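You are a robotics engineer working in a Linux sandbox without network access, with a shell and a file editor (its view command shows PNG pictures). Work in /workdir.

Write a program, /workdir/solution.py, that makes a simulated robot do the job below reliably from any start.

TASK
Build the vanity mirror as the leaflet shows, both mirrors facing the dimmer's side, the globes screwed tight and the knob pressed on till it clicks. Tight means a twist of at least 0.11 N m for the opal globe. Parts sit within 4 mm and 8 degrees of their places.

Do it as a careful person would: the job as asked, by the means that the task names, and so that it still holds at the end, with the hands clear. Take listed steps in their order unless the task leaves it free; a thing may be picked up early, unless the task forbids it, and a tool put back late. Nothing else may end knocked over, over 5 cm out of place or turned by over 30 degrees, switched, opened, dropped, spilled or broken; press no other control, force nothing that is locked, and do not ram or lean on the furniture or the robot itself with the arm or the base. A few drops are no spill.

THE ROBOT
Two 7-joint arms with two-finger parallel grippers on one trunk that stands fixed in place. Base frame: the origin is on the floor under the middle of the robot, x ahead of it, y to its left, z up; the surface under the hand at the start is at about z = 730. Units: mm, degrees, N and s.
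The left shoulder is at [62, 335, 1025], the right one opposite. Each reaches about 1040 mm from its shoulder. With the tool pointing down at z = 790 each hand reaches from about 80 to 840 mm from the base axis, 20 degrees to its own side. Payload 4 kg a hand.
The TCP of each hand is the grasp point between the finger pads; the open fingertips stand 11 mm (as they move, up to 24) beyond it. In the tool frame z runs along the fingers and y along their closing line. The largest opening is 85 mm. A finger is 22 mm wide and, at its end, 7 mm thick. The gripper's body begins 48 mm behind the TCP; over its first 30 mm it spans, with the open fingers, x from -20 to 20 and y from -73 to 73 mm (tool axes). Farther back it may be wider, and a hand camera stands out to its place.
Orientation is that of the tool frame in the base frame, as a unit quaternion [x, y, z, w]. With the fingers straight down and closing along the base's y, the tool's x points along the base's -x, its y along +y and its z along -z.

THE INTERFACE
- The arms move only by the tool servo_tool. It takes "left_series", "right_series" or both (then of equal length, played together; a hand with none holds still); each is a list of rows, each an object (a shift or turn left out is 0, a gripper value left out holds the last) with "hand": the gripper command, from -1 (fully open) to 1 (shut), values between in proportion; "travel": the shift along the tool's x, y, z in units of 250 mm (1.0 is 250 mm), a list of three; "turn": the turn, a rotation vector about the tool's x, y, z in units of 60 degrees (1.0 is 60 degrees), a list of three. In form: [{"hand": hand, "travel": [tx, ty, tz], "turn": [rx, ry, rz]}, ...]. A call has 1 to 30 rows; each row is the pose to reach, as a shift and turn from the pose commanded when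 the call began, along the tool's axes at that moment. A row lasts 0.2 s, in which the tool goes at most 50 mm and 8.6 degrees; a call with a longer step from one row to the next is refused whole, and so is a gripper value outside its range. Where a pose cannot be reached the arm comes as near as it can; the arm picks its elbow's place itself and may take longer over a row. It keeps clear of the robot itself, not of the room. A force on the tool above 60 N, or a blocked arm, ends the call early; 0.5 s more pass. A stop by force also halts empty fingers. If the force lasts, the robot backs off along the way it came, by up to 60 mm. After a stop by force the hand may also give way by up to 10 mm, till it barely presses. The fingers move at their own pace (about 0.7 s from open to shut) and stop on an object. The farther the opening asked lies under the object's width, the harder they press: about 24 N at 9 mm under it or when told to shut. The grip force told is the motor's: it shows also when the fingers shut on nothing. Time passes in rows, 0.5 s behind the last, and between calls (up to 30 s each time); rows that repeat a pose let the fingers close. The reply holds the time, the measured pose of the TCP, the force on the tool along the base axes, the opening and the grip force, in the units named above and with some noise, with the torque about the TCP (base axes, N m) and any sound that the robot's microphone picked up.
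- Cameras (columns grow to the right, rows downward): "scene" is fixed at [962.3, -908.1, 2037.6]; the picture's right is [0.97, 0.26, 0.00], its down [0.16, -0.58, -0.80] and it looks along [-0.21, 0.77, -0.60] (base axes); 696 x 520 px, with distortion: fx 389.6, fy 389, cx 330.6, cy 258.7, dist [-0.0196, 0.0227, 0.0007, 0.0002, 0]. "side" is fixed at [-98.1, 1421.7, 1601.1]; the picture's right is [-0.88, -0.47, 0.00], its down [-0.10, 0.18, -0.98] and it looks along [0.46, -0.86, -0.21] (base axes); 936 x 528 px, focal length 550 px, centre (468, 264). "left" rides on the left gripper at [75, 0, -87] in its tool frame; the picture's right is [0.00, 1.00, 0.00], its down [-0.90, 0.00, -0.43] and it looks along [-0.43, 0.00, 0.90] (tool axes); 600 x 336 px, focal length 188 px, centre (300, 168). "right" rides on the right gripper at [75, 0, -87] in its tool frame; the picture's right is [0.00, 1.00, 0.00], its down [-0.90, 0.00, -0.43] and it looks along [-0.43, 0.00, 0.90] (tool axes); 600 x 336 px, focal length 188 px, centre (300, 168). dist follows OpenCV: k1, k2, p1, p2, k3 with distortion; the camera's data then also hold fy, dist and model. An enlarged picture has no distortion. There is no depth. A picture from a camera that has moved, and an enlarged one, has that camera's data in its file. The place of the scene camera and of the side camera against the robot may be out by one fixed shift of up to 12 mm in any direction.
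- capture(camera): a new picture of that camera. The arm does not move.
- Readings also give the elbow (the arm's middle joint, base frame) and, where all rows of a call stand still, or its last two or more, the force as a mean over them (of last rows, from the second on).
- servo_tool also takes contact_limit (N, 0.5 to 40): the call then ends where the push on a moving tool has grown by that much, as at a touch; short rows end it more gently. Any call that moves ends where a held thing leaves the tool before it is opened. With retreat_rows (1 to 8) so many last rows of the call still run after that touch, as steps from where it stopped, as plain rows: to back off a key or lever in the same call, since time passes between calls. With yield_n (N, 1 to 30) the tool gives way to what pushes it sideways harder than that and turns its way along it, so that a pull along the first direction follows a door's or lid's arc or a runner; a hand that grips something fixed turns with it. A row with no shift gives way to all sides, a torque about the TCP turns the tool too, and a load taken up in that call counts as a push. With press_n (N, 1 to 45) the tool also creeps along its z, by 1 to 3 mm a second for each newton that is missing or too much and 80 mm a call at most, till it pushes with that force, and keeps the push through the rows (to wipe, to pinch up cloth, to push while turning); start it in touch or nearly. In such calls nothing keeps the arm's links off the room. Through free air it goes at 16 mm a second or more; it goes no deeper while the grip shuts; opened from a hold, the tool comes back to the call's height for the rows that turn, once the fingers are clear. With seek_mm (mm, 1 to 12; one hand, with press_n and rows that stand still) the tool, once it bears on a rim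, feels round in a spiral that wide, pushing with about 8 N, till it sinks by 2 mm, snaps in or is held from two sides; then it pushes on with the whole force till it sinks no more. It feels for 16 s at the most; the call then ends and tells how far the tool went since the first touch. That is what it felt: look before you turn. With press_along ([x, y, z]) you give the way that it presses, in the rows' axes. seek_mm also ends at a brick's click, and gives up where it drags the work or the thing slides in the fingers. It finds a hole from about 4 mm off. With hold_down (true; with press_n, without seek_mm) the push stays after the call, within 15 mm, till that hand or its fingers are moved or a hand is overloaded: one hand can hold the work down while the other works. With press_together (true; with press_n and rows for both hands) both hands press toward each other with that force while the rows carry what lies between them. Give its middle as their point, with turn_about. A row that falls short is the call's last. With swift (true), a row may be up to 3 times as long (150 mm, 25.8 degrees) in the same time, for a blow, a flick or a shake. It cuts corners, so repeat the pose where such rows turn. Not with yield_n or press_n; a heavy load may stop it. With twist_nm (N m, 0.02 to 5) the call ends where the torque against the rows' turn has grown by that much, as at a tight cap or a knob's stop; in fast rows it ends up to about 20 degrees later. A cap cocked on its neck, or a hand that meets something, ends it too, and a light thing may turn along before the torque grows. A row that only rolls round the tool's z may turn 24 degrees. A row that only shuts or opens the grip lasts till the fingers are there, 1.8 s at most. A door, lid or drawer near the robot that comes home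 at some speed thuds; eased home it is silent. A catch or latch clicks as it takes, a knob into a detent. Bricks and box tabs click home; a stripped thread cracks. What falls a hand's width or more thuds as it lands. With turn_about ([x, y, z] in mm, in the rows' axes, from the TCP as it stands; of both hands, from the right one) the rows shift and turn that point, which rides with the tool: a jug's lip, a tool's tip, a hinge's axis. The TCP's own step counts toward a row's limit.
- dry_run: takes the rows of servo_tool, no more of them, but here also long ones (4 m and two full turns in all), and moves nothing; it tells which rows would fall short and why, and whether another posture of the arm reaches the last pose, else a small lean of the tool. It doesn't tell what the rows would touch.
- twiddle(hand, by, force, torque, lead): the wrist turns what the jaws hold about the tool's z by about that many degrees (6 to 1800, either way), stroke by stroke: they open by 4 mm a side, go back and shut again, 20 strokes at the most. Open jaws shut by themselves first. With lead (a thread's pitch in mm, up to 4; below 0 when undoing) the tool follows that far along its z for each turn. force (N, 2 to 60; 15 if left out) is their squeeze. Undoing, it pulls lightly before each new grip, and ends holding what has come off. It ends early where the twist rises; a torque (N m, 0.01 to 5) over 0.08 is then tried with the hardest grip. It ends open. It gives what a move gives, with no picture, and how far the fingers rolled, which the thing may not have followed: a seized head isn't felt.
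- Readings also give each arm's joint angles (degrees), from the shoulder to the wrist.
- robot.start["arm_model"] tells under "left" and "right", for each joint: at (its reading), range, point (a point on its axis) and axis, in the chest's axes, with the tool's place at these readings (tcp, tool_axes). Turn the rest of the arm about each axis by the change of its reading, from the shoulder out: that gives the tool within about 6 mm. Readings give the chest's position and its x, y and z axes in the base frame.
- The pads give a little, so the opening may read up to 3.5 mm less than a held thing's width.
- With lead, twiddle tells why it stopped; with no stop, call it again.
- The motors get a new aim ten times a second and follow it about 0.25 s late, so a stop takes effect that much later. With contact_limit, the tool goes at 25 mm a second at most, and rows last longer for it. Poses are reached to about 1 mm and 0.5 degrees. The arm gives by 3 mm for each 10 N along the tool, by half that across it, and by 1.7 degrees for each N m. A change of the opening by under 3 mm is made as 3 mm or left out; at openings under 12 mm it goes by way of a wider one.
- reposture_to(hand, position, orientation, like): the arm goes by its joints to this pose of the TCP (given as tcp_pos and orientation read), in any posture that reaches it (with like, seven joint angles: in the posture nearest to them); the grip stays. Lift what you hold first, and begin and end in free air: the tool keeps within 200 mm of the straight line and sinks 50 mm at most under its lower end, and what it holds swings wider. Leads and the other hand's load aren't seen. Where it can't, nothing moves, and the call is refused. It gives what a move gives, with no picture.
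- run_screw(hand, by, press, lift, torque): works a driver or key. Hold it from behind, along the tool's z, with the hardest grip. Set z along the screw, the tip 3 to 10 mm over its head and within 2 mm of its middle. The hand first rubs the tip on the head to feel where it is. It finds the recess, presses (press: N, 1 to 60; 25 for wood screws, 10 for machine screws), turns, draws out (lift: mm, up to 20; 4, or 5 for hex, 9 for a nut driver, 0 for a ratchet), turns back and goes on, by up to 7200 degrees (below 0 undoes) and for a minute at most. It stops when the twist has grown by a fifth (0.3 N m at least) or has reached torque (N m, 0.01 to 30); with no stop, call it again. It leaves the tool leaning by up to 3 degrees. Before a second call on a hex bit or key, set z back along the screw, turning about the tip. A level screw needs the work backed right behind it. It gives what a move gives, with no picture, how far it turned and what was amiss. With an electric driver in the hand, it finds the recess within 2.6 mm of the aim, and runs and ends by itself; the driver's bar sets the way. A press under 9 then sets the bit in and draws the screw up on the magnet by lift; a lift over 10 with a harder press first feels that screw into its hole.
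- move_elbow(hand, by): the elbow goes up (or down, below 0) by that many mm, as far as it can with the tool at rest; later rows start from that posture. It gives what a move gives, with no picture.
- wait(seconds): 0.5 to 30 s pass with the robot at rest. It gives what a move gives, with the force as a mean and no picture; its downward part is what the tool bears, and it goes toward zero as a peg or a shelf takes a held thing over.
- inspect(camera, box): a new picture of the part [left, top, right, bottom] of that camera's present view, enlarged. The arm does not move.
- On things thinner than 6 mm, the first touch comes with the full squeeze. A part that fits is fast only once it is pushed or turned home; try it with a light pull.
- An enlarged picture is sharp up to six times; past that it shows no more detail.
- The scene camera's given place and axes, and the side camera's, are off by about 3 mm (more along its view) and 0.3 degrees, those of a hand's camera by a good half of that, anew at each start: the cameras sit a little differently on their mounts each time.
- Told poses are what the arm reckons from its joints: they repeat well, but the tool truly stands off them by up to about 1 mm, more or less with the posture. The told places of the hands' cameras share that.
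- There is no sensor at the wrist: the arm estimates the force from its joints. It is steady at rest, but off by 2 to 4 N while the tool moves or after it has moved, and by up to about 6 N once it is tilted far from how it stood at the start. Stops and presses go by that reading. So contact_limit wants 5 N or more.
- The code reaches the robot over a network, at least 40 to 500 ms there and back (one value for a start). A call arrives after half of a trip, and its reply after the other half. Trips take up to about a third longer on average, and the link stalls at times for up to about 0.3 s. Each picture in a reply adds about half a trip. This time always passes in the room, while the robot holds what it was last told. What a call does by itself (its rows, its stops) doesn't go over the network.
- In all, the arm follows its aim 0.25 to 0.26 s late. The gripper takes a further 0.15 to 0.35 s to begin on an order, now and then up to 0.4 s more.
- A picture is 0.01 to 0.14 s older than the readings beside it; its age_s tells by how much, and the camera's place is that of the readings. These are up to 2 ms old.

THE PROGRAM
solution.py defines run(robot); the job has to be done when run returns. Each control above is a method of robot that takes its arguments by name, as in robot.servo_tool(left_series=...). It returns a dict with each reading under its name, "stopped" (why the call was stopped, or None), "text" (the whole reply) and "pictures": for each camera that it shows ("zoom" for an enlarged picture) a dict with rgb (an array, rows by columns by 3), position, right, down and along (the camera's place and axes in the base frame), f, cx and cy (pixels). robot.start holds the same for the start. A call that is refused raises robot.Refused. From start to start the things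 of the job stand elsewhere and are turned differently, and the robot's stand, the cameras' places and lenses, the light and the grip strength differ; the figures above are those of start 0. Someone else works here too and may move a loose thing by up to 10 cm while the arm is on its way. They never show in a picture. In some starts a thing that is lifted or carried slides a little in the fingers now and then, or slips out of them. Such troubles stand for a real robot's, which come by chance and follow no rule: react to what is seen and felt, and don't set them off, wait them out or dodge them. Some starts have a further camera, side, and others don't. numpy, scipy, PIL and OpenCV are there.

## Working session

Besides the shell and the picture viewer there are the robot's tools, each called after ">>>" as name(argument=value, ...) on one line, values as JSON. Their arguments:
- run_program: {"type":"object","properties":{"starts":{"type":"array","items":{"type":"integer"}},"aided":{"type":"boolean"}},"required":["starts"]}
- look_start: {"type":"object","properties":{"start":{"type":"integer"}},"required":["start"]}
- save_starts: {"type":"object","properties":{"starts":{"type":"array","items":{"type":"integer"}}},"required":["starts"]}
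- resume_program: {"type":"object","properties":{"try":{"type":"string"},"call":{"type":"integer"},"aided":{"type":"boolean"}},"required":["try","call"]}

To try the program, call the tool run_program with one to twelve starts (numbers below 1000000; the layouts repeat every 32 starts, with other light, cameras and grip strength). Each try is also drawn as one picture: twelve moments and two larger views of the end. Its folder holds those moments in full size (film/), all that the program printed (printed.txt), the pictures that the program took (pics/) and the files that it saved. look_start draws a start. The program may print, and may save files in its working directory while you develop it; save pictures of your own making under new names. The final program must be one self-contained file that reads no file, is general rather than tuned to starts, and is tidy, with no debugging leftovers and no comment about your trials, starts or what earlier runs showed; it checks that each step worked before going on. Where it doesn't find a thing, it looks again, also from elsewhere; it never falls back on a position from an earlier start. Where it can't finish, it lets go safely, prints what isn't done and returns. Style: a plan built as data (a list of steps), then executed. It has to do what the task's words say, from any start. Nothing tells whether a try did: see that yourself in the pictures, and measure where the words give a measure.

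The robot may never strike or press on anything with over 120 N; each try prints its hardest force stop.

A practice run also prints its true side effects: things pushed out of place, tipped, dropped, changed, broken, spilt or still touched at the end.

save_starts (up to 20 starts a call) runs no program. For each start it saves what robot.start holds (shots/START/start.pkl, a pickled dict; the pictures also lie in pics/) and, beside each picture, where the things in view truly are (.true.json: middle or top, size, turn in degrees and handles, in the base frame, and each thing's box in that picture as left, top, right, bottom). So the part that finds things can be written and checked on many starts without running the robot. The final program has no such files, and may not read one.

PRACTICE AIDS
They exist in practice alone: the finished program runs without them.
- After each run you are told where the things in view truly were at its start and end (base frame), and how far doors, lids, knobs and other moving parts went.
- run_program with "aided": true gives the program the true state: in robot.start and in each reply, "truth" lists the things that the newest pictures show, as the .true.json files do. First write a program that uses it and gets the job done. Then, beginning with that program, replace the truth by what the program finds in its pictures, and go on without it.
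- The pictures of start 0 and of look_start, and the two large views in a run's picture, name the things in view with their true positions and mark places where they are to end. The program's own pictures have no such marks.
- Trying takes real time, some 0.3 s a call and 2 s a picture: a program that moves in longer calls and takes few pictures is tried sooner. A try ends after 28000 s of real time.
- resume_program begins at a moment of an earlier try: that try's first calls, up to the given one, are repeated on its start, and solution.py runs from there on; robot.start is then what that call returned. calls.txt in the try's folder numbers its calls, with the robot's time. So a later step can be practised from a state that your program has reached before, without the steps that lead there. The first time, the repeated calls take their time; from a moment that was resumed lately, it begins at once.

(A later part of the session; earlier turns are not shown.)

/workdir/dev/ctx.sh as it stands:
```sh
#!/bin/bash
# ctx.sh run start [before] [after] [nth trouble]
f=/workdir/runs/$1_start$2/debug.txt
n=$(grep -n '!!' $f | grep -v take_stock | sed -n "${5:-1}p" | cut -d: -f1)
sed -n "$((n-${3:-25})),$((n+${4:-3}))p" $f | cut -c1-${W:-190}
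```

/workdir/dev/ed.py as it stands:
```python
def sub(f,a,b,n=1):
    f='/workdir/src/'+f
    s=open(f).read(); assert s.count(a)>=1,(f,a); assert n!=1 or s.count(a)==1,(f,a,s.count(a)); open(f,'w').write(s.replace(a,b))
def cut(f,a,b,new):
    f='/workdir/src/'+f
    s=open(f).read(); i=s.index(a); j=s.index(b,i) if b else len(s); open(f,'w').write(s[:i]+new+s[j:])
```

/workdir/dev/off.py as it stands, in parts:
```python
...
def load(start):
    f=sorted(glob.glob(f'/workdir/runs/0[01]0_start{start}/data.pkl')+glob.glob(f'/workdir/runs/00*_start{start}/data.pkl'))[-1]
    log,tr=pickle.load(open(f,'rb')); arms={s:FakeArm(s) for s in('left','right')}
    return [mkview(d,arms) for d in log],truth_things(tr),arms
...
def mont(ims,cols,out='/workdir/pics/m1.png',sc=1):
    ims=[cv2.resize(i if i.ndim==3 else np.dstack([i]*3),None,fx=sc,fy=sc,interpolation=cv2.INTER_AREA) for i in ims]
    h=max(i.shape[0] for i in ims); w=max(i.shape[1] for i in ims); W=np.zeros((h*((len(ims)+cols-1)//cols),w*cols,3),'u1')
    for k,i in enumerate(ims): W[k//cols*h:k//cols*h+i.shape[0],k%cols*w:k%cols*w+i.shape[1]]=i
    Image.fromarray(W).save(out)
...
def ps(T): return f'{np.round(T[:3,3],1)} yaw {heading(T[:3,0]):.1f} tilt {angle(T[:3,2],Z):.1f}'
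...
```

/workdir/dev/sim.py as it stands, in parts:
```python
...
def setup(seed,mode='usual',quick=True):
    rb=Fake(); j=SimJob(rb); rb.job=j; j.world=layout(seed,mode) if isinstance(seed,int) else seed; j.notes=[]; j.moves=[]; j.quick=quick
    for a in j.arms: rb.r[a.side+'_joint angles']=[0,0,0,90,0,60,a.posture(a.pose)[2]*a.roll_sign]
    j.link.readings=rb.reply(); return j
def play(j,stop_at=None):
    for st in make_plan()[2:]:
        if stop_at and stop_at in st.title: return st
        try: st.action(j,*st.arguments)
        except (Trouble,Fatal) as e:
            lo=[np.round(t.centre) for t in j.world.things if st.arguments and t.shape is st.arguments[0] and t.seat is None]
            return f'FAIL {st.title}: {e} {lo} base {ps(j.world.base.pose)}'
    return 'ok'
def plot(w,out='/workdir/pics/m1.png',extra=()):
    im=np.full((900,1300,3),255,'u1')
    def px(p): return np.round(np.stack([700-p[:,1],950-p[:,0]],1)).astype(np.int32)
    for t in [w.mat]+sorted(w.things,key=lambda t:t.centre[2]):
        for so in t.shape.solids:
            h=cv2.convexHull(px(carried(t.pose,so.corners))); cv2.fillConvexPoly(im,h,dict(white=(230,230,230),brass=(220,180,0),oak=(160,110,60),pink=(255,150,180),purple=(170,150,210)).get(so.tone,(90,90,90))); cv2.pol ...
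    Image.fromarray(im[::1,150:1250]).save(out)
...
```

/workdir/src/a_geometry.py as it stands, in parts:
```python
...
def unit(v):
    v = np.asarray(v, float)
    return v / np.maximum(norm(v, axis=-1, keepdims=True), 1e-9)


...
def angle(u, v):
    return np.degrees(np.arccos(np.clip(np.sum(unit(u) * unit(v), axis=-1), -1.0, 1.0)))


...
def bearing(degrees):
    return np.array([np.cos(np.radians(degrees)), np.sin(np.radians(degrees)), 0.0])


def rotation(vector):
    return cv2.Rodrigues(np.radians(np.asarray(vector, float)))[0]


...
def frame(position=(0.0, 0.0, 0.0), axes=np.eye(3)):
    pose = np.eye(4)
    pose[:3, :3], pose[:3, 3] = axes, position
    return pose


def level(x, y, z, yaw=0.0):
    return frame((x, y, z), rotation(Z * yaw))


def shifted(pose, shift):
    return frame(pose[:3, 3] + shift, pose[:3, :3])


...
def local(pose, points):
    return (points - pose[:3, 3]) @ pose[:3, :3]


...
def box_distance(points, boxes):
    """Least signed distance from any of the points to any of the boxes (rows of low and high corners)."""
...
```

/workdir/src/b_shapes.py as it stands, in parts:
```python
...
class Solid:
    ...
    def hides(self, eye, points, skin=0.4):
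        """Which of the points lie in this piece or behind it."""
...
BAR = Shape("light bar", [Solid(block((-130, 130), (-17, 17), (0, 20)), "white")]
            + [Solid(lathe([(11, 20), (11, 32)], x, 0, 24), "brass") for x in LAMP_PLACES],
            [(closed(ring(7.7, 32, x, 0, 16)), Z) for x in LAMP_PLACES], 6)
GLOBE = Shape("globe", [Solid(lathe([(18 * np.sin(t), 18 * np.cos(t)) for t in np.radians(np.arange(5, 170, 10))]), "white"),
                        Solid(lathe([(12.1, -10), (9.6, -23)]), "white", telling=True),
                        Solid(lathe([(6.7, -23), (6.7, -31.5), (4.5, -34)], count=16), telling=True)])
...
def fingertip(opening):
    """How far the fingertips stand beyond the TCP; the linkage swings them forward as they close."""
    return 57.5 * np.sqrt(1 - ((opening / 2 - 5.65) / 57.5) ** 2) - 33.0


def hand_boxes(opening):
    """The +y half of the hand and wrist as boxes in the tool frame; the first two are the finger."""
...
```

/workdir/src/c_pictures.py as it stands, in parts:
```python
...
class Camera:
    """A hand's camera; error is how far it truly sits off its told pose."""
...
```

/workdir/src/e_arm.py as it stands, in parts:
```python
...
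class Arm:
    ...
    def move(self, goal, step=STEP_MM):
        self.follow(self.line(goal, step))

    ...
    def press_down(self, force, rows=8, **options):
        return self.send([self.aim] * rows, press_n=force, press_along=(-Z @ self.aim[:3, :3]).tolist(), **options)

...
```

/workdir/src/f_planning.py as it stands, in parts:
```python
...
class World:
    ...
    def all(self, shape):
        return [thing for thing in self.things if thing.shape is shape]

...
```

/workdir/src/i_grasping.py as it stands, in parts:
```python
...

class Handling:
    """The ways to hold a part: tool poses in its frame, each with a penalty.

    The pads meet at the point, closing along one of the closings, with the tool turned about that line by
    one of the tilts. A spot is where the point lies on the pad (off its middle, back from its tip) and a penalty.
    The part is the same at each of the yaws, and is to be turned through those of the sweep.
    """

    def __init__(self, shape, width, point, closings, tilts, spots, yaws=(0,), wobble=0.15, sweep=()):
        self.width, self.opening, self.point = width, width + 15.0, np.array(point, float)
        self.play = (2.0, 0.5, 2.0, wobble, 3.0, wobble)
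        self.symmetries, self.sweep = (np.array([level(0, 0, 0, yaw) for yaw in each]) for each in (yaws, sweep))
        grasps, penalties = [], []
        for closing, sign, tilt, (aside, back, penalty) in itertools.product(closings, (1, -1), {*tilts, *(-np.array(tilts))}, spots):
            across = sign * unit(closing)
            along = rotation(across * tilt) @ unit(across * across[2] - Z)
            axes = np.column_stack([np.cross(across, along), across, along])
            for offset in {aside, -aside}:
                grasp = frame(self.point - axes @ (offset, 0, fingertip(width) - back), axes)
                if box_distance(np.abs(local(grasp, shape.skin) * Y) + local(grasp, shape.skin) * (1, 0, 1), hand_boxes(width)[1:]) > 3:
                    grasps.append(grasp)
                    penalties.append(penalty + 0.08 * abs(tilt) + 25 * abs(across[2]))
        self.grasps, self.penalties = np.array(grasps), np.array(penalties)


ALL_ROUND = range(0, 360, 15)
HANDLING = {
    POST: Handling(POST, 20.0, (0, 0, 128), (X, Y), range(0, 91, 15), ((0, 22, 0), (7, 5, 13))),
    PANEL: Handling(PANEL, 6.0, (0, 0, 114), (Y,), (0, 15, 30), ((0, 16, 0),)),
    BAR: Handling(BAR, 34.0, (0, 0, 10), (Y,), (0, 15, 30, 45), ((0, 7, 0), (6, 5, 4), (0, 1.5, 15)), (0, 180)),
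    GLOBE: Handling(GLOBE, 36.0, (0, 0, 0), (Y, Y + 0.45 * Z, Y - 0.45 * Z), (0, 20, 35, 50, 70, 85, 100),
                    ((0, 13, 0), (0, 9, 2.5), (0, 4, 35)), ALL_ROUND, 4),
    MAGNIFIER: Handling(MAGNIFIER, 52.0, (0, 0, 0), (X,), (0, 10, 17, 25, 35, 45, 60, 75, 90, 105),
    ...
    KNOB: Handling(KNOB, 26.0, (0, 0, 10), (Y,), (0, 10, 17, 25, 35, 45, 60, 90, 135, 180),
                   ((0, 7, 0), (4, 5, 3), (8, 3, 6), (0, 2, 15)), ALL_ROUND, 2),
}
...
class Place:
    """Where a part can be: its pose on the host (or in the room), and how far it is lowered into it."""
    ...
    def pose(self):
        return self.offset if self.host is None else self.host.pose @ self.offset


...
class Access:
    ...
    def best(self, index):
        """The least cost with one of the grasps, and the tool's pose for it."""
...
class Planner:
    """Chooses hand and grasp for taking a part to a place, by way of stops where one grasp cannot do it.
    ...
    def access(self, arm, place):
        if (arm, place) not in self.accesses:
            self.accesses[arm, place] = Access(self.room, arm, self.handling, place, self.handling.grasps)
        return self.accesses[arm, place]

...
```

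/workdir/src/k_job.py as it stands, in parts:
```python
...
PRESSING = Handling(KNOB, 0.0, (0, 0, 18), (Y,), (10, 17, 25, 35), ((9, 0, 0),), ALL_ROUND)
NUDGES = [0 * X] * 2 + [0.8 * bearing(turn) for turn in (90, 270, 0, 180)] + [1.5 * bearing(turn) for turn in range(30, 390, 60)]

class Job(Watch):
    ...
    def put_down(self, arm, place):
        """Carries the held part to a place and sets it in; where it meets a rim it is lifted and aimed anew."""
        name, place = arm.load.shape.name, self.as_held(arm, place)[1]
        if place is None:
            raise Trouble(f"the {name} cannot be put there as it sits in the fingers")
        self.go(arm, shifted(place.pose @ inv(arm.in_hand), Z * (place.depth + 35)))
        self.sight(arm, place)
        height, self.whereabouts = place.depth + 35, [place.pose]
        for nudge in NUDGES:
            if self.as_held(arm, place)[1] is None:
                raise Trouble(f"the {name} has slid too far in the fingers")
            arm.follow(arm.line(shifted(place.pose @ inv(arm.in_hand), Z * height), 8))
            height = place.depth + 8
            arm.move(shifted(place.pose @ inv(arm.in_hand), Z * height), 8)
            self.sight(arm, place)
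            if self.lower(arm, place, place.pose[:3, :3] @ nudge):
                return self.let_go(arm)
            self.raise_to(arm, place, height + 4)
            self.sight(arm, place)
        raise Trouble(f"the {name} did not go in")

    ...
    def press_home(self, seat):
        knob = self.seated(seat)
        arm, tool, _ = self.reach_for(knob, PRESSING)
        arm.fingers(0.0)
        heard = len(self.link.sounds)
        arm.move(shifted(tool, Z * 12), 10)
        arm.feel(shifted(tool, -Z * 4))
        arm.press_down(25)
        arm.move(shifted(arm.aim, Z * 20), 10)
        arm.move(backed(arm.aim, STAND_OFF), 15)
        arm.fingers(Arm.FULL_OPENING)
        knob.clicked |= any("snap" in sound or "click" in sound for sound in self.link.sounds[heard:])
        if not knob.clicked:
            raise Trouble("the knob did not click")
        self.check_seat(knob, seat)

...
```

View /workdir/pics/m1.png

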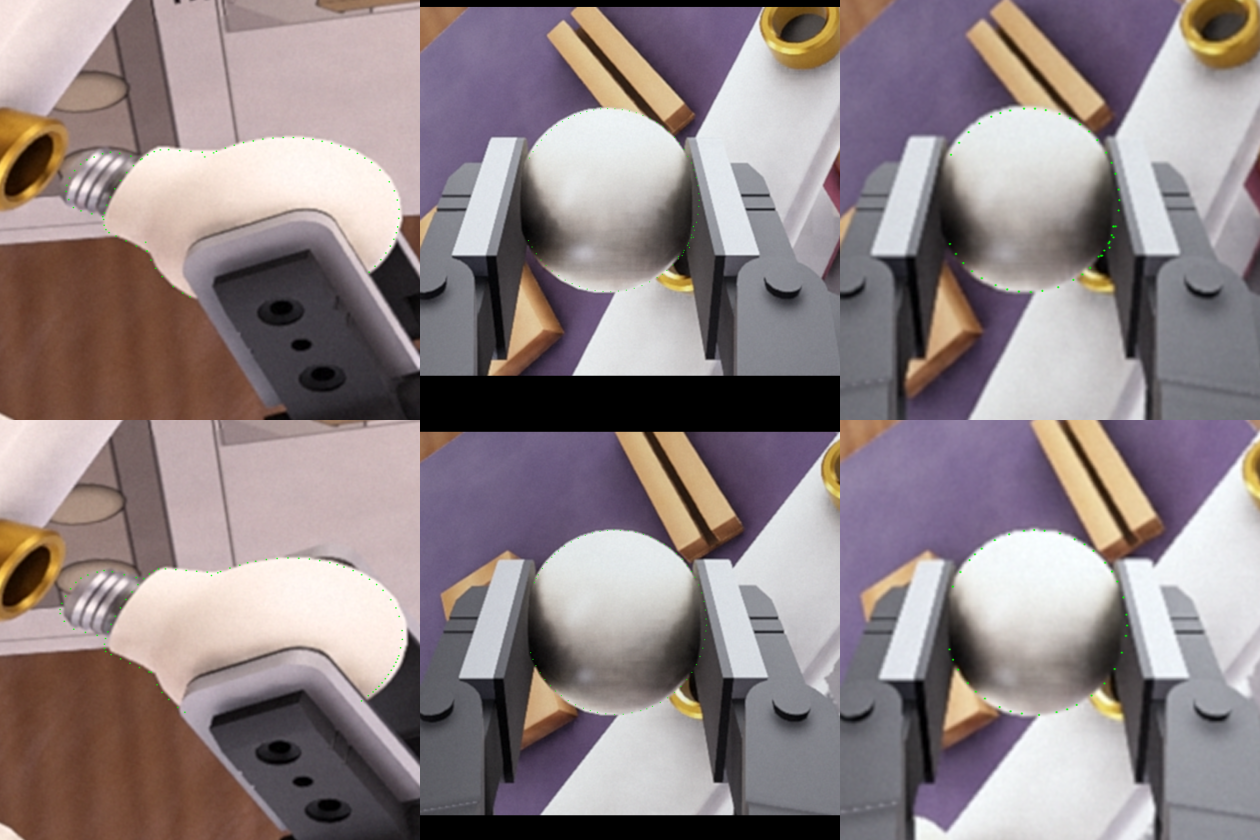

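```bash
cd /workdir; sed -n '528,556p' runs/020_start10/debug.txt | cut -c1-250 | grep -v "best#"; echo; W=200 dev/ctx.sh 020 10 6 30 1 | grep -v "fit#\|close_views"; echo;  W=200 dev/ctx.sh 020 6 6 30 1 | grep -v "fit#\|close_views"
```

```text
1179     fit#932 v227+3 base s3461 e0.80 m0.76 q0.74 465.9,36.5,766.1 y94.7 t0.1 mv 0.5/0.1 T -0.1,0.5,0.6 y95 t0
1182 sight (call 564) right 
1182     fit#938 v230+3 knob s309 e0.83 m0.50 q0.75 491.3,93.4,785.1 y-25.4 t0.4 mv 1.3/0.8 T -0.6,1.4,0.1 y-57 t2
1182     fit#938 v230+3 base s2943 e0.82 m0.80 q0.76 465.8,36.6,766.1 y94.8 t0.0 mv 0.2/0.1 T -0.2,0.6,0.6 y95 t0
1182 lower (call 567) right  
1186 sight (call 569) right 
1186     fit#944 v233+3 knob s310 e0.86 m0.50 q0.79 490.9,93.7,767.8 y-25.3 t0.8 mv 1.0/0.6 T 0.0,0.8,-0.2 y-57 t2
1186     fit#944 v233+3 base s2624 e0.83 m0.78 q0.77 465.5,36.7,766.0 y94.7 t0.0 mv 0.3/0.0 T -0.5,0.7,0.5 y95 t0
1186 let_go (call 572) right
1190 check_seat (call 574) knob 
1190     fit#947 v236+2 knob s264 e0.81 m0.50 q0.77 491.1,94.0,767.2 y-25.3 t0.5 mv 1.2/0.3 T 0.2,1.0,-0.8 y-58 t0
1190     fit#947 v236+2 base s3550 e0.82 m0.77 q0.75 465.6,36.9,765.9 y94.7 t0.0 mv 0.2/0.0 T -0.4,0.9,0.4 y95 t0
1190 press_home (call 576) 
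1209     fit#948 v238+2 base s5533 e0.84 m0.83 q0.75 465.8,35.6,766.0 y94.7 t0.1 mv 1.3/0.1 T -0.2,-0.4,0.5 y95 t0
1215   call 587 servo_tool {'contact_limit': 6.0} stop: stopped in row 7 (left hand): the force on the tool changed by as much as w heard: None pos [505.6, 93.8, 809.4] F [1.2, -0.8, 2.8] w 0.0 {}
1218   call 588 servo_tool {'press_n': 25} stop: None heard: None pos [506.6, 94.0, 808.0] F [-2.6, 3.7, 24.3] w 0.0 {}
1219   SHORT left call 589 14/0 goal 506.6,94.0,828.0 y4.7 t170.1 j0 [23.5, 47.1, -2.0, 82.3, -4.1, 59.3, -27.3] j [23.6, 46.3, -2.1, 82.5, -4.1, 59.9, -27.5] model [np.float64(561.0), np.float64(62.0), np.float64(-26.0), array([ 331.,  205., 1321.])
1222 !! press_home: Trouble the knob did not click
1222 recover (call 591)
1222 press_home (call 591) 
1227     fit#949 v240+2 base s5958 e0.84 m0.79 q0.74 465.8,35.6,765.9 y94.7 t0.1 mv 0.1/0.1 T -0.2,-0.4,0.4 y95 t0
1233   call 598 servo_tool {'contact_limit': 6.0} stop: stopped in row 7 (left hand): the force on the tool changed by as much as w heard: None pos [494.4, 92.1, 811.9] F [0.7, 0.0, 0.5] w 0.0 {}
1235   call 599 servo_tool {'press_n': 25} stop: None heard: snap pos [494.7, 92.2, 810.5] F [-2.9, 4.0, 24.1] w 0.0 {}
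1236   SHORT left call 600 14/0 goal 494.7,92.2,830.5 y-10.4 t155.5 j0 [22.2, 56.9, -5.4, 64.8, -2.1, 82.1, -15.1] j [22.3, 56.3, -5.5, 64.9, -2.1, 82.8, -15.2] model [np.float64(624.0), np.float64(84.0), np.float64(-13.0), array([ 372.,  185., 1267.
1239 check_seat (call 602) knob 

727   plan globe [ 619. -253.  746.] cost 20.2 cpu 2.1 right STOP 548.2,-182.2,753.7 y-90.0 t70.5 lean 11 tilt 72
727 pick_up (call 374) globe 
742 put_down (call 382) right 
744   call 383 servo_tool {} stop: stopped in row 6 (right hand): the held thing left the tool; the commanded  heard: thud pos [567.3, -199.7, 995.9] F [1.1, -0.1, 0.2] w 24.3 {}
744 !! put_down: Trouble the right hand did not get through: stopped in row 6 (right hand): the held thing left the tool; the commanded pose is now the measured one
744 !! build_in: Trouble the right hand did not get through: stopped in row 6 (right hand): the held thing left the tool; the commanded pose is now the measured one
744 recover (call 383)
744 examine (call 383) globe
748     best#678+14 v152+1 globe s114 e0.10 m0.50 q0.06 619.6,-253.7,748.0 y-0.3 t0.1 mv 7.5/82.0 T 60.6,-54.7,-10.0 y-108 t71
750     best#692+1 v152+2 globe s272 e0.11 m0.05 q0.07 618.0,-255.8,740.2 y-1.4 t0.4 mv 8.3/1.2 T 59.0,-56.8,-17.9 y-108 t71
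750     best#693+1 v152+2 globe s270 e0.12 m0.05 q0.07 616.8,-257.4,737.7 y-2.1 t0.9 mv 3.2/0.9 T 58.0,-58.4,-20.4 y-108 t71
750     best#694+6 v152+2 globe s294 e0.16 m0.33 q0.09 616.8,-262.5,738.2 y5.7 t39.4 mv 5.1/41.4 T 52.9,-64.8,-18.0 y-108 t71
750 search (call 388) globe
757     best#700+8 v155+2 globe s329 e0.93 m0.94 q0.91 558.6,-206.4,754.8 y-106.9 t69.9 mv 1.8/8.1 T 1.5,-0.1,2.0 y-108 t71
757     find ['globe'] [('globe', '558.6,-206.4,754.8 y-106.9 t69.9', np.float64(1.68), 'T 1.5,-0.1,2.0 y-108 t71')]
757 examine (call 392) globe
760     best#708+14 v156+1 globe s162 e0.93 m0.87 q0.90 557.9,-206.1,755.1 y-104.3 t69.6 mv 0.8/1.0 T 0.8,0.2,2.3 y-108 t71
763     best#722+1 v156+2 globe s329 e0.87 m0.83 q0.82 558.2,-205.8,752.6 y-104.8 t70.6 mv 2.5/1.1 T 1.1,0.5,-0.0 y-108 t71
763     best#723+13 v156+2 globe s326 e0.87 m0.85 q0.81 558.1,-205.8,752.6 y-101.0 t70.7 mv 0.1/1.3 T 1.0,0.5,-0.1 y-108 t71
763     best#736+6 v156+2 globe s324 e0.87 m0.85 q0.82 558.1,-205.8,752.5 y-102.1 t70.7 mv 0.0/0.4 T 1.0,0.5,-0.1 y-108 t71
763     best#742+2 v156+2 globe s328 e0.90 m0.86 q0.84 558.4,-206.1,753.8 y-104.4 t70.5 mv 0.6/0.2 T 1.3,0.2,1.1 y-108 t71
763 build_in (call 396) globe  
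763 locate_base (call 396)
763   plan globe [ 406. -163.  751.] cost 58.4 cpu 0.9 left direct lean 14 tilt 70
763   plan globe [ 560. -199.  751.] cost 10.2 cpu 0.1 right direct lean 36 tilt 35
763 examine (call 398) globe
767     best#745+14 v160+1 globe s162 e0.94 m0.85 q0.91 558.0,-206.0,754.3 y-104.0 t69.4 mv 0.7/1.2 T 0.8,0.3,1.4 y-108 t71
769     best#759+1 v160+2 globe s325 e0.89 m0.84 q0.84 557.7,-206.3,752.4 y-105.0 t70.3 mv 1.9/1.0 T 0.5,-0.0,-0.3 y-108 t71
769     best#760+13 v160+2 globe s327 e0.88 m0.84 q0.83 557.7,-206.3,752.4 y-109.1 t70.4 mv 0.1/1.4 T 0.5,0.0,-0.3 y-108 t71
769     best#773+6 v160+2 globe s327 e0.89 m0.84 q0.84 557.6,-206.3,752.3 y-109.9 t71.0 mv 0.0/0.7 T 0.5,0.0,-0.3 y-108 t71
769     best#779+2 v160+2 globe s325 e0.91 m0.84 q0.86 558.1,-206.6,753.8 y-104.2 t70.5 mv 0.7/0.1 T 1.0,-0.3,1.1 y-108 t71

1356   plan knob [461.  14. 744.] cost 10.6 cpu 2.4 left direct lean 20 tilt 25
1356 pick_up (call 718) knob 
1376 put_down (call 727) left 
1379   call 728 servo_tool {} stop: stopped in row 8 (left hand): the held thing left the tool; the commanded p heard: None pos [500.2, 37.9, 826.3] F [-0.9, -0.2, -0.7] w 14.0 {}
1379 !! put_down: Trouble the left hand did not get through: stopped in row 8 (left hand): the held thing left the tool; the commanded pose is now the measured one
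1379 !! build_in: Trouble the left hand did not get through: stopped in row 8 (left hand): the held thing left the tool; the commanded pose is now the measured one
1379 recover (call 728)
1379 examine (call 728) knob
1384     best#975+12 v312+2 knob s230 e0.12 m0.50 q0.07 456.4,15.8,743.3 y-3.6 t17.2 mv 9.6/22.6 T -25.5,-11.6,6.9 y146 t0
1384     best#987+4 v312+2 knob s213 e0.11 m0.50 q0.07 467.0,8.9,736.0 y-141.3 t0.0 mv 8.4/0.1 T -17.0,-20.1,-0.0 y146 t0
1384 search (call 733) knob
1391     best#991+1 v314+2 knob s173 e0.97 m0.50 q0.97 483.6,28.5,736.0 y-0.1 t0.6 mv 1.5/0.6 T -0.4,-0.4,0.0 y146 t0
1391     best#992+1 v314+2 knob s180 e0.50 m0.50 q0.45 482.5,17.9,748.9 y-108.0 t90.3 mv 1.2/3.1 T -0.6,-2.2,3.9 y146 t0
1391     best#993+1 v314+1 knob s0 e0.00 m0.00 q0.00 524.0,250.0,749.0 y81.0 t90.0 mv 0.0/0.0 T 41.4,229.9,4.0 y146 t0
1391     best#994+1 v314+1 knob s0 e0.00 m0.00 q0.00 524.0,262.0,736.0 y0.0 t0.0 mv 0.0/0.0 T 40.0,233.0,0.0 y146 t0
1391     best#995+1 v314+1 knob s29 e0.74 m0.50 q0.32 508.6,286.7,749.4 y-91.8 t90.0 mv 3.8/8.4 T 23.3,266.7,4.4 y146 t0
1391     best#996+1 v314+1 knob s32 e0.51 m0.50 q0.24 507.2,295.5,736.1 y-0.4 t0.6 mv 1.8/0.7 T 23.1,266.5,0.1 y146 t0
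1391     best#997+1 v314+1 knob s51 e0.87 m0.50 q0.68 492.7,255.4,748.9 y100.7 t89.9 mv 1.8/0.9 T 7.2,235.3,3.9 y146 t0
1391     best#998+1 v314+1 knob s44 e0.85 m0.50 q0.58 491.1,265.2,736.0 y-0.0 t0.4 mv 0.2/0.4 T 7.1,236.2,0.0 y146 t0
1391     best#999+1 v314+1 knob s0 e0.00 m0.00 q0.00 581.0,265.0,749.0 y126.0 t90.0 mv 0.0/0.0 T 91.7,243.3,4.0 y146 t0
1391     best#1000+1 v314+1 knob s28 e0.86 m0.50 q0.38 490.2,236.1,749.1 y27.5 t89.6 mv 1.4/0.5 T 14.2,211.3,4.1 y146 t0
1391     find ['knob'] [('knob', '483.6,28.5,736.0 y-0.1 t0.6', np.float64(1.52), 'T -0.4,-0.4,0.0 y146 t0')]
1391 examine (call 737) knob
1400     best#1001+12 v316+2 knob s212 e0.85 m0.50 q0.80 483.9,27.6,736.2 y15.1 t5.3 mv 0.9/16.0 T -0.1,-0.5,0.1 y146 t0
1400     best#1013+4 v316+2 knob s214 e0.87 m0.50 q0.78 483.9,28.8,735.9 y-0.6 t0.0 mv 0.4/0.6 T -0.1,-0.2,-0.1 y146 t0
1400 build_in (call 742) knob  
1400 locate_base (call 742)
1400 examine (call 744) knob
1407     best#1018+12 v320+2 knob s208 e0.91 m0.50 q0.86 483.5,30.7,734.3 y-14.2 t5.7 mv 2.5/14.9 T -0.3,0.8,-1.7 y146 t0
1407     best#1030+4 v320+2 knob s214 e0.83 m0.50 q0.74 483.9,28.8,735.9 y-0.9 t0.0 mv 0.1/0.9 T -0.1,-0.2,-0.1 y146 t0
1407   plan knob [484.  30. 743.] cost 11.7 cpu 2.1 left direct lean 31 tilt 25
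```

```bash
cd /workdir; for s in 1 3 4 5 6 8 9 10; do echo -n "$s: "; grep -E "^[0-9]+ (lower|put_down|  plan)" runs/020_start$s/debug.txt | awk '{ if ($2=="plan") last=$3; else if ($2=="put_down") printf " %s:", substr(last,1,4); else printf "L"}'; echo; done
```

```text
1:  post:L post:L mirr:L ligh:L glob:L glob:L glob:L
3:  post:L post:L mirr:L ligh:L glob:L glob:L glob:L glob:L magn: magn:L magn:
4:  post:L post:L mirr:L ligh:L glob:L glob:L glob:L glob:L magn:L magn:L knob:LL
5:  post:L post:L mirr:L ligh:L glob:L glob:L glob:L glob:L magn:L knob:L
6:  post:L post:L mirr:L ligh:L glob:L glob:L glob:LLLLLLLLLLLL glob:L magn:L knob: knob:LL
8:  post:L post:L mirr:L ligh:L glob:L glob:L glob:L glob:L
9:  post:L post:L mirr:L ligh:L glob:L glob:L glob:L glob:L magn:L knob:L
10:  post:L post:L mirr:L ligh:L glob:L glob:L glob: glob:L glob:L magn:L knob:L
```

```bash
cd /workdir; export PYTHONPATH=$PYTHONPATH:/workdir/dev; python - <<'E'
from ed import *
cut('i_grasping.py','class Handling:','ALL_ROUND =','''class Handling:
    """The ways to hold a part: tool poses in its frame, each with a penalty.

    The pads meet at the point, closing along one of the closings, with the tool turned about that line by
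    one of the tilts. A spot is where the point lies on the pad (off its middle, back from its tip) and a penalty.
    The part is the same at each of the yaws, and is to be turned through those of the sweep. In the fingers it may
    wobble by some degrees, and the hand's camera should then see its foot. Its place takes it from slack mm off.
    """

    def __init__(self, shape, width, point, closings, tilts, spots, yaws=(0,), sweep=(), wobble=0.15, foot=None, slack=0.8):
        self.width, self.opening, self.point, self.slack = width, width + 15.0, np.array(point, float), slack
        self.play = (2.0, 0.5, 2.0, wobble, 3.0, wobble)
        self.symmetries, self.sweep = (np.array([level(0, 0, 0, yaw) for yaw in each]) for each in (yaws, sweep))
        boxes, grasps, penalties = hand_boxes(width), [], []
        for closing, sign, tilt, (aside, back, penalty) in itertools.product(closings, (1, -1), {*tilts, *(-np.array(tilts))}, spots):
            across = sign * unit(closing)
            along = rotation(across * tilt) @ unit(across * across[2] - Z)
            axes = np.column_stack([np.cross(across, along), across, along])
            for offset in {aside, -aside}:
                grasp = frame(self.point - axes @ (offset, 0, fingertip(width) - back), axes)
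                skin = local(grasp, shape.skin)
                skin[:, 1] = np.abs(skin[:, 1])
                if box_distance(skin, boxes[:1]) > -1.5 and box_distance(skin, boxes[1:]) > 3:
                    blind = foot is not None and shape.solids[0].hides((grasp @ Camera.ON_TOOL)[:3, 3], np.array([foot]))[0]
                    grasps.append(grasp)
                    penalties.append(penalty + 0.08 * abs(tilt) + 25 * abs(across[2]) + 30 * blind)
        self.grasps, self.penalties = np.array(grasps), np.array(penalties)


''')
sub('i_grasping.py','(0, 4, 35)), ALL_ROUND, 4)','(0, 4, 35)), ALL_ROUND, wobble=4, foot=-27 * Z, slack=2.0)')
sub('i_grasping.py','(0, 2, 15)), ALL_ROUND, 2)','(0, 2, 15)), ALL_ROUND, wobble=2)')
sub('i_grasping.py','(0, 1.5, 15)), (0, 180))','(0, 1.5, 15)), (0, 180), slack=1.5)')
sub('k_job.py','NUDGES = [0 * X] * 2 + [0.8 * bearing(turn) for turn in (90, 270, 0, 180)] + [1.5 * bearing(turn) for turn in range(30, 390, 60)]','NUDGES = [0 * X] * 2 + [bearing(turn) for turn in (90, 270, 0, 180)] + [1.9 * bearing(turn) for turn in range(30, 390, 60)]')
sub('k_job.py','place.pose[:3, :3] @ nudge):','place.pose[:3, :3] @ nudge * HANDLING[arm.load.shape].slack):')
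sub('k_job.py','''        arm.press_down(25)
        arm.move(shifted(arm.aim, Z * 20), 10)''','''        arm.press_down(25)
        arm.move(shifted(arm.aim, Z * 30), 10)''')
E
python - <<'E'
from sim import *
h=HANDLING[GLOBE]
print(len(h.grasps),sorted(set((round(angle(g[:3,2],-Z)),round(float(np.sign(g[2,0]))),round(p)) for g,p in zip(h.grasps,h.penalties) if abs(g[2,1])<.1)))
print([(round(angle(g[:3,2],-Z)),np.round(g[:3,3])) for g in PRESSING.grasps])
ims=[]
for seed in (6,7,25):
    j=setup(seed); print(play(j)); plot(j.world); ims.append(np.array(Image.open('/workdir/pics/m1.png'))[50:850,:])
mont(ims,2,sc=0.6)
E
```

```text
234 [(0, 0, 30), (0, 0, 32), (0, 0, 65), (20, -1, 2), (20, -1, 4), (20, -1, 37), (20, 1, 32), (20, 1, 34), (20, 1, 67), (35, -1, 3), (35, -1, 5), (35, -1, 38), (35, 1, 33), (35, 1, 35), (35, 1, 68), (50, -1, 4), (50, -1, 6), (50, -1, 39), (50, 1, 34), (50, 1, 36), (50, 1, 69), (70, -1, 6), (70, -1, 8), (70, -1, 41), (70, 1, 36), (70, 1, 38), (70, 1, 71), (85, -1, 7), (85, -1, 9), (85, -1, 42), (85, 1, 37), (85, 1, 39), (85, 1, 42), (100, -1, 8), (100, -1, 10), (100, -1, 43), (100, 1, 8), (100, 1, 10), (100, 1, 43)]
[(35, array([ 7.,  0., 43.])), (25, array([-2.,  0., 44.])), (10, array([-5.,  0., 43.])), (17, array([ 2.,  0., 44.])), (17, array([-2.,  0., 44.])), (10, array([ 5.,  0., 43.])), (25, array([ 2.,  0., 44.])), (35, array([-7.,  0., 43.])), (35, array([-7.,  0., 43.])), (25, array([ 2.,  0., 44.])), (10, array([ 5.,  0., 43.])), (17, array([-2.,  0., 44.])), (17, array([ 2.,  0., 44.])), (10, array([-5.,  0., 43.])), (25, array([-2.,  0., 44.])), (35, array([ 7.,  0., 43.]))]
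FAIL lay the light bar on the posts: no grasp takes the light bar to its place [array([ 431., -101.,  752.])] base [466.5  57.4 766. ] yaw -136.3 tilt 0.0
FAIL lay the light bar on the posts: no grasp takes the light bar to its place [array([ 594., -319.,  746.])] base [541.3 194.9 766. ] yaw -10.4 tilt 0.0
FAIL set globe 4 in its socket: no grasp takes the globe to its place [array([ 219., -284.,  745.])] base [330.7 -79.8 766. ] yaw -99.9 tilt 0.0
```

View /workdir/pics/m1.png

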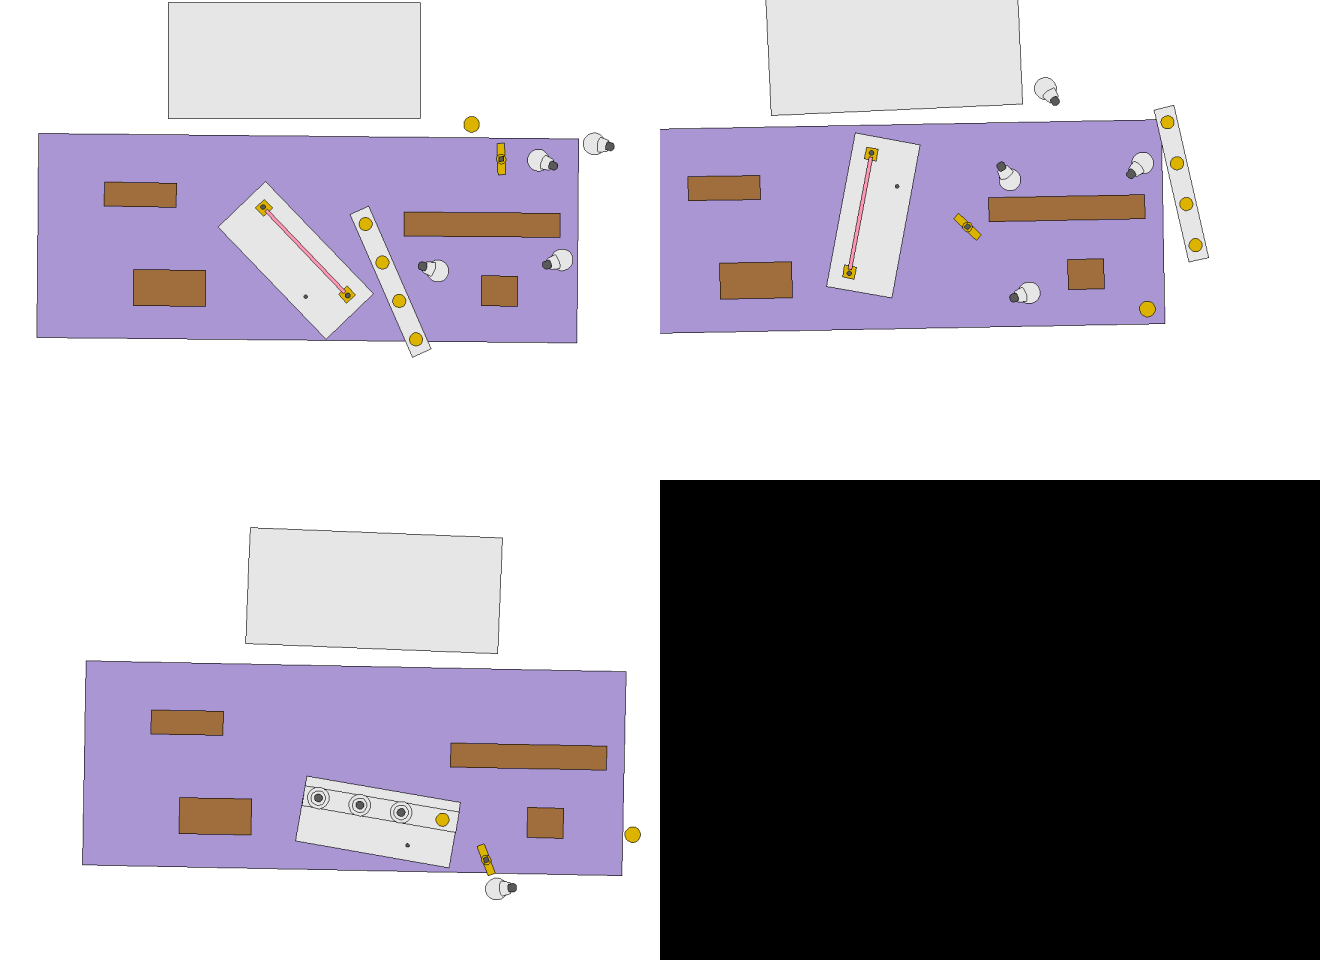

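```bash
cd /workdir; export PYTHONPATH=$PYTHONPATH:/workdir/dev; python - <<'E'
from sim import *
j=setup(7); play(j); w=j.world; bar=w.all(BAR)[0]; print(ps(bar.pose))
P=Planner(w,j.arms,bar); src=Place(None,bar.pose,20); pl=Place(w.base,level(0,22,128),12)
h=HANDLING[BAR]
for arm in j.arms:
    a,b=P.access(arm,src),P.access(arm,pl)
    for i,g in enumerate(h.grasps):
        if np.isfinite(a.bounds[i]).any(): print(arm.side,round(angle(g[:3,2],-Z)),np.round(g[:3,3]),a.bounds[i].round(),a.best(i)[0],b.best(i)[0])
print([(round(angle(g[:3,2],-Z)),np.round(g[:3,3])) for g in h.grasps])
E
```

```text
[ 594.4 -318.8  730. ] yaw -167.2 tilt 0.0
right 0 [ 6.  0. 28.] [ 0. inf] 0.0 inf
right 0 [ 0.  0. 32.] [ 1. inf] 1.0 inf
right 15 [-1.  0. 29.] [ 8. inf] 7.549491361406871 inf
right 15 [ 6.  0. 31.] [ 8. inf] 7.8893096647286365 inf
right 15 [ 1.  0. 29.] [0. 8.] 0.4499999999999998 inf
right 15 [-6.  0. 31.] [inf  8.] 7.8893096647286365 inf
right 0 [-6.  0. 28.] [inf  0.] 0.0 inf
right 0 [ 0.  0. 32.] [inf  1.] 1.0 inf
right 15 [ 1.  0. 29.] [inf  8.] 7.549491361406871 inf
right 15 [-6.  0. 31.] [inf  8.] 7.8893096647286365 inf
right 15 [-1.  0. 29.] [8. 0.] 0.4499999999999998 inf
right 15 [ 6.  0. 31.] [ 8. inf] 7.8893096647286365 inf
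[(0, array([ 0.,  0., 26.])), (0, array([-6.,  0., 28.])), (0, array([ 6.,  0., 28.])), (0, array([ 0.,  0., 32.])), (30, array([-8.,  0., 24.])), (30, array([-14.,   0.,  23.])), (30, array([-4.,  0., 29.])), (30, array([-11.,   0.,  29.])), (45, array([ 9.,  0., 27.])), (15, array([ 4.,  0., 26.])), (15, array([-1.,  0., 29.])), (15, array([11.,  0., 26.])), (15, array([ 6.,  0., 31.])), (15, array([-4.,  0., 26.])), (15, array([-11.,   0.,  26.])), (15, array([ 1.,  0., 29.])), (15, array([-6.,  0., 31.])), (45, array([-15.,   0.,  25.])), (30, array([ 8.,  0., 24.])), (30, array([ 4.,  0., 29.])), (30, array([14.,  0., 23.])), (30, array([11.,  0., 29.])), (0, array([ 0.,  0., 26.])), (0, array([ 6.,  0., 28.])), (0, array([-6.,  0., 28.])), (0, array([ 0.,  0., 32.])), (30, array([ 8.,  0., 24.])), (30, array([14.,  0., 23.])), (30, array([ 4.,  0., 29.])), (30, array([11.,  0., 29.])), (45, array([-15.,   0.,  25.])), (15, array([-4.,  0., 26.])), (15, array([ 1.,  0., 29.])), (15, array([-11.,   0.,  26.])), (15, array([-6.,  0., 31.])), (15, array([ 4.,  0., 26.])), (15, array([11.,  0., 26.])), (15, array([-1.,  0., 29.])), (15, array([ 6.,  0., 31.])), (30, array([-8.,  0., 24.])), (30, array([-4.,  0., 29.])), (30, array([-14.,   0.,  23.])), (30, array([-11.,   0.,  29.]))]
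```

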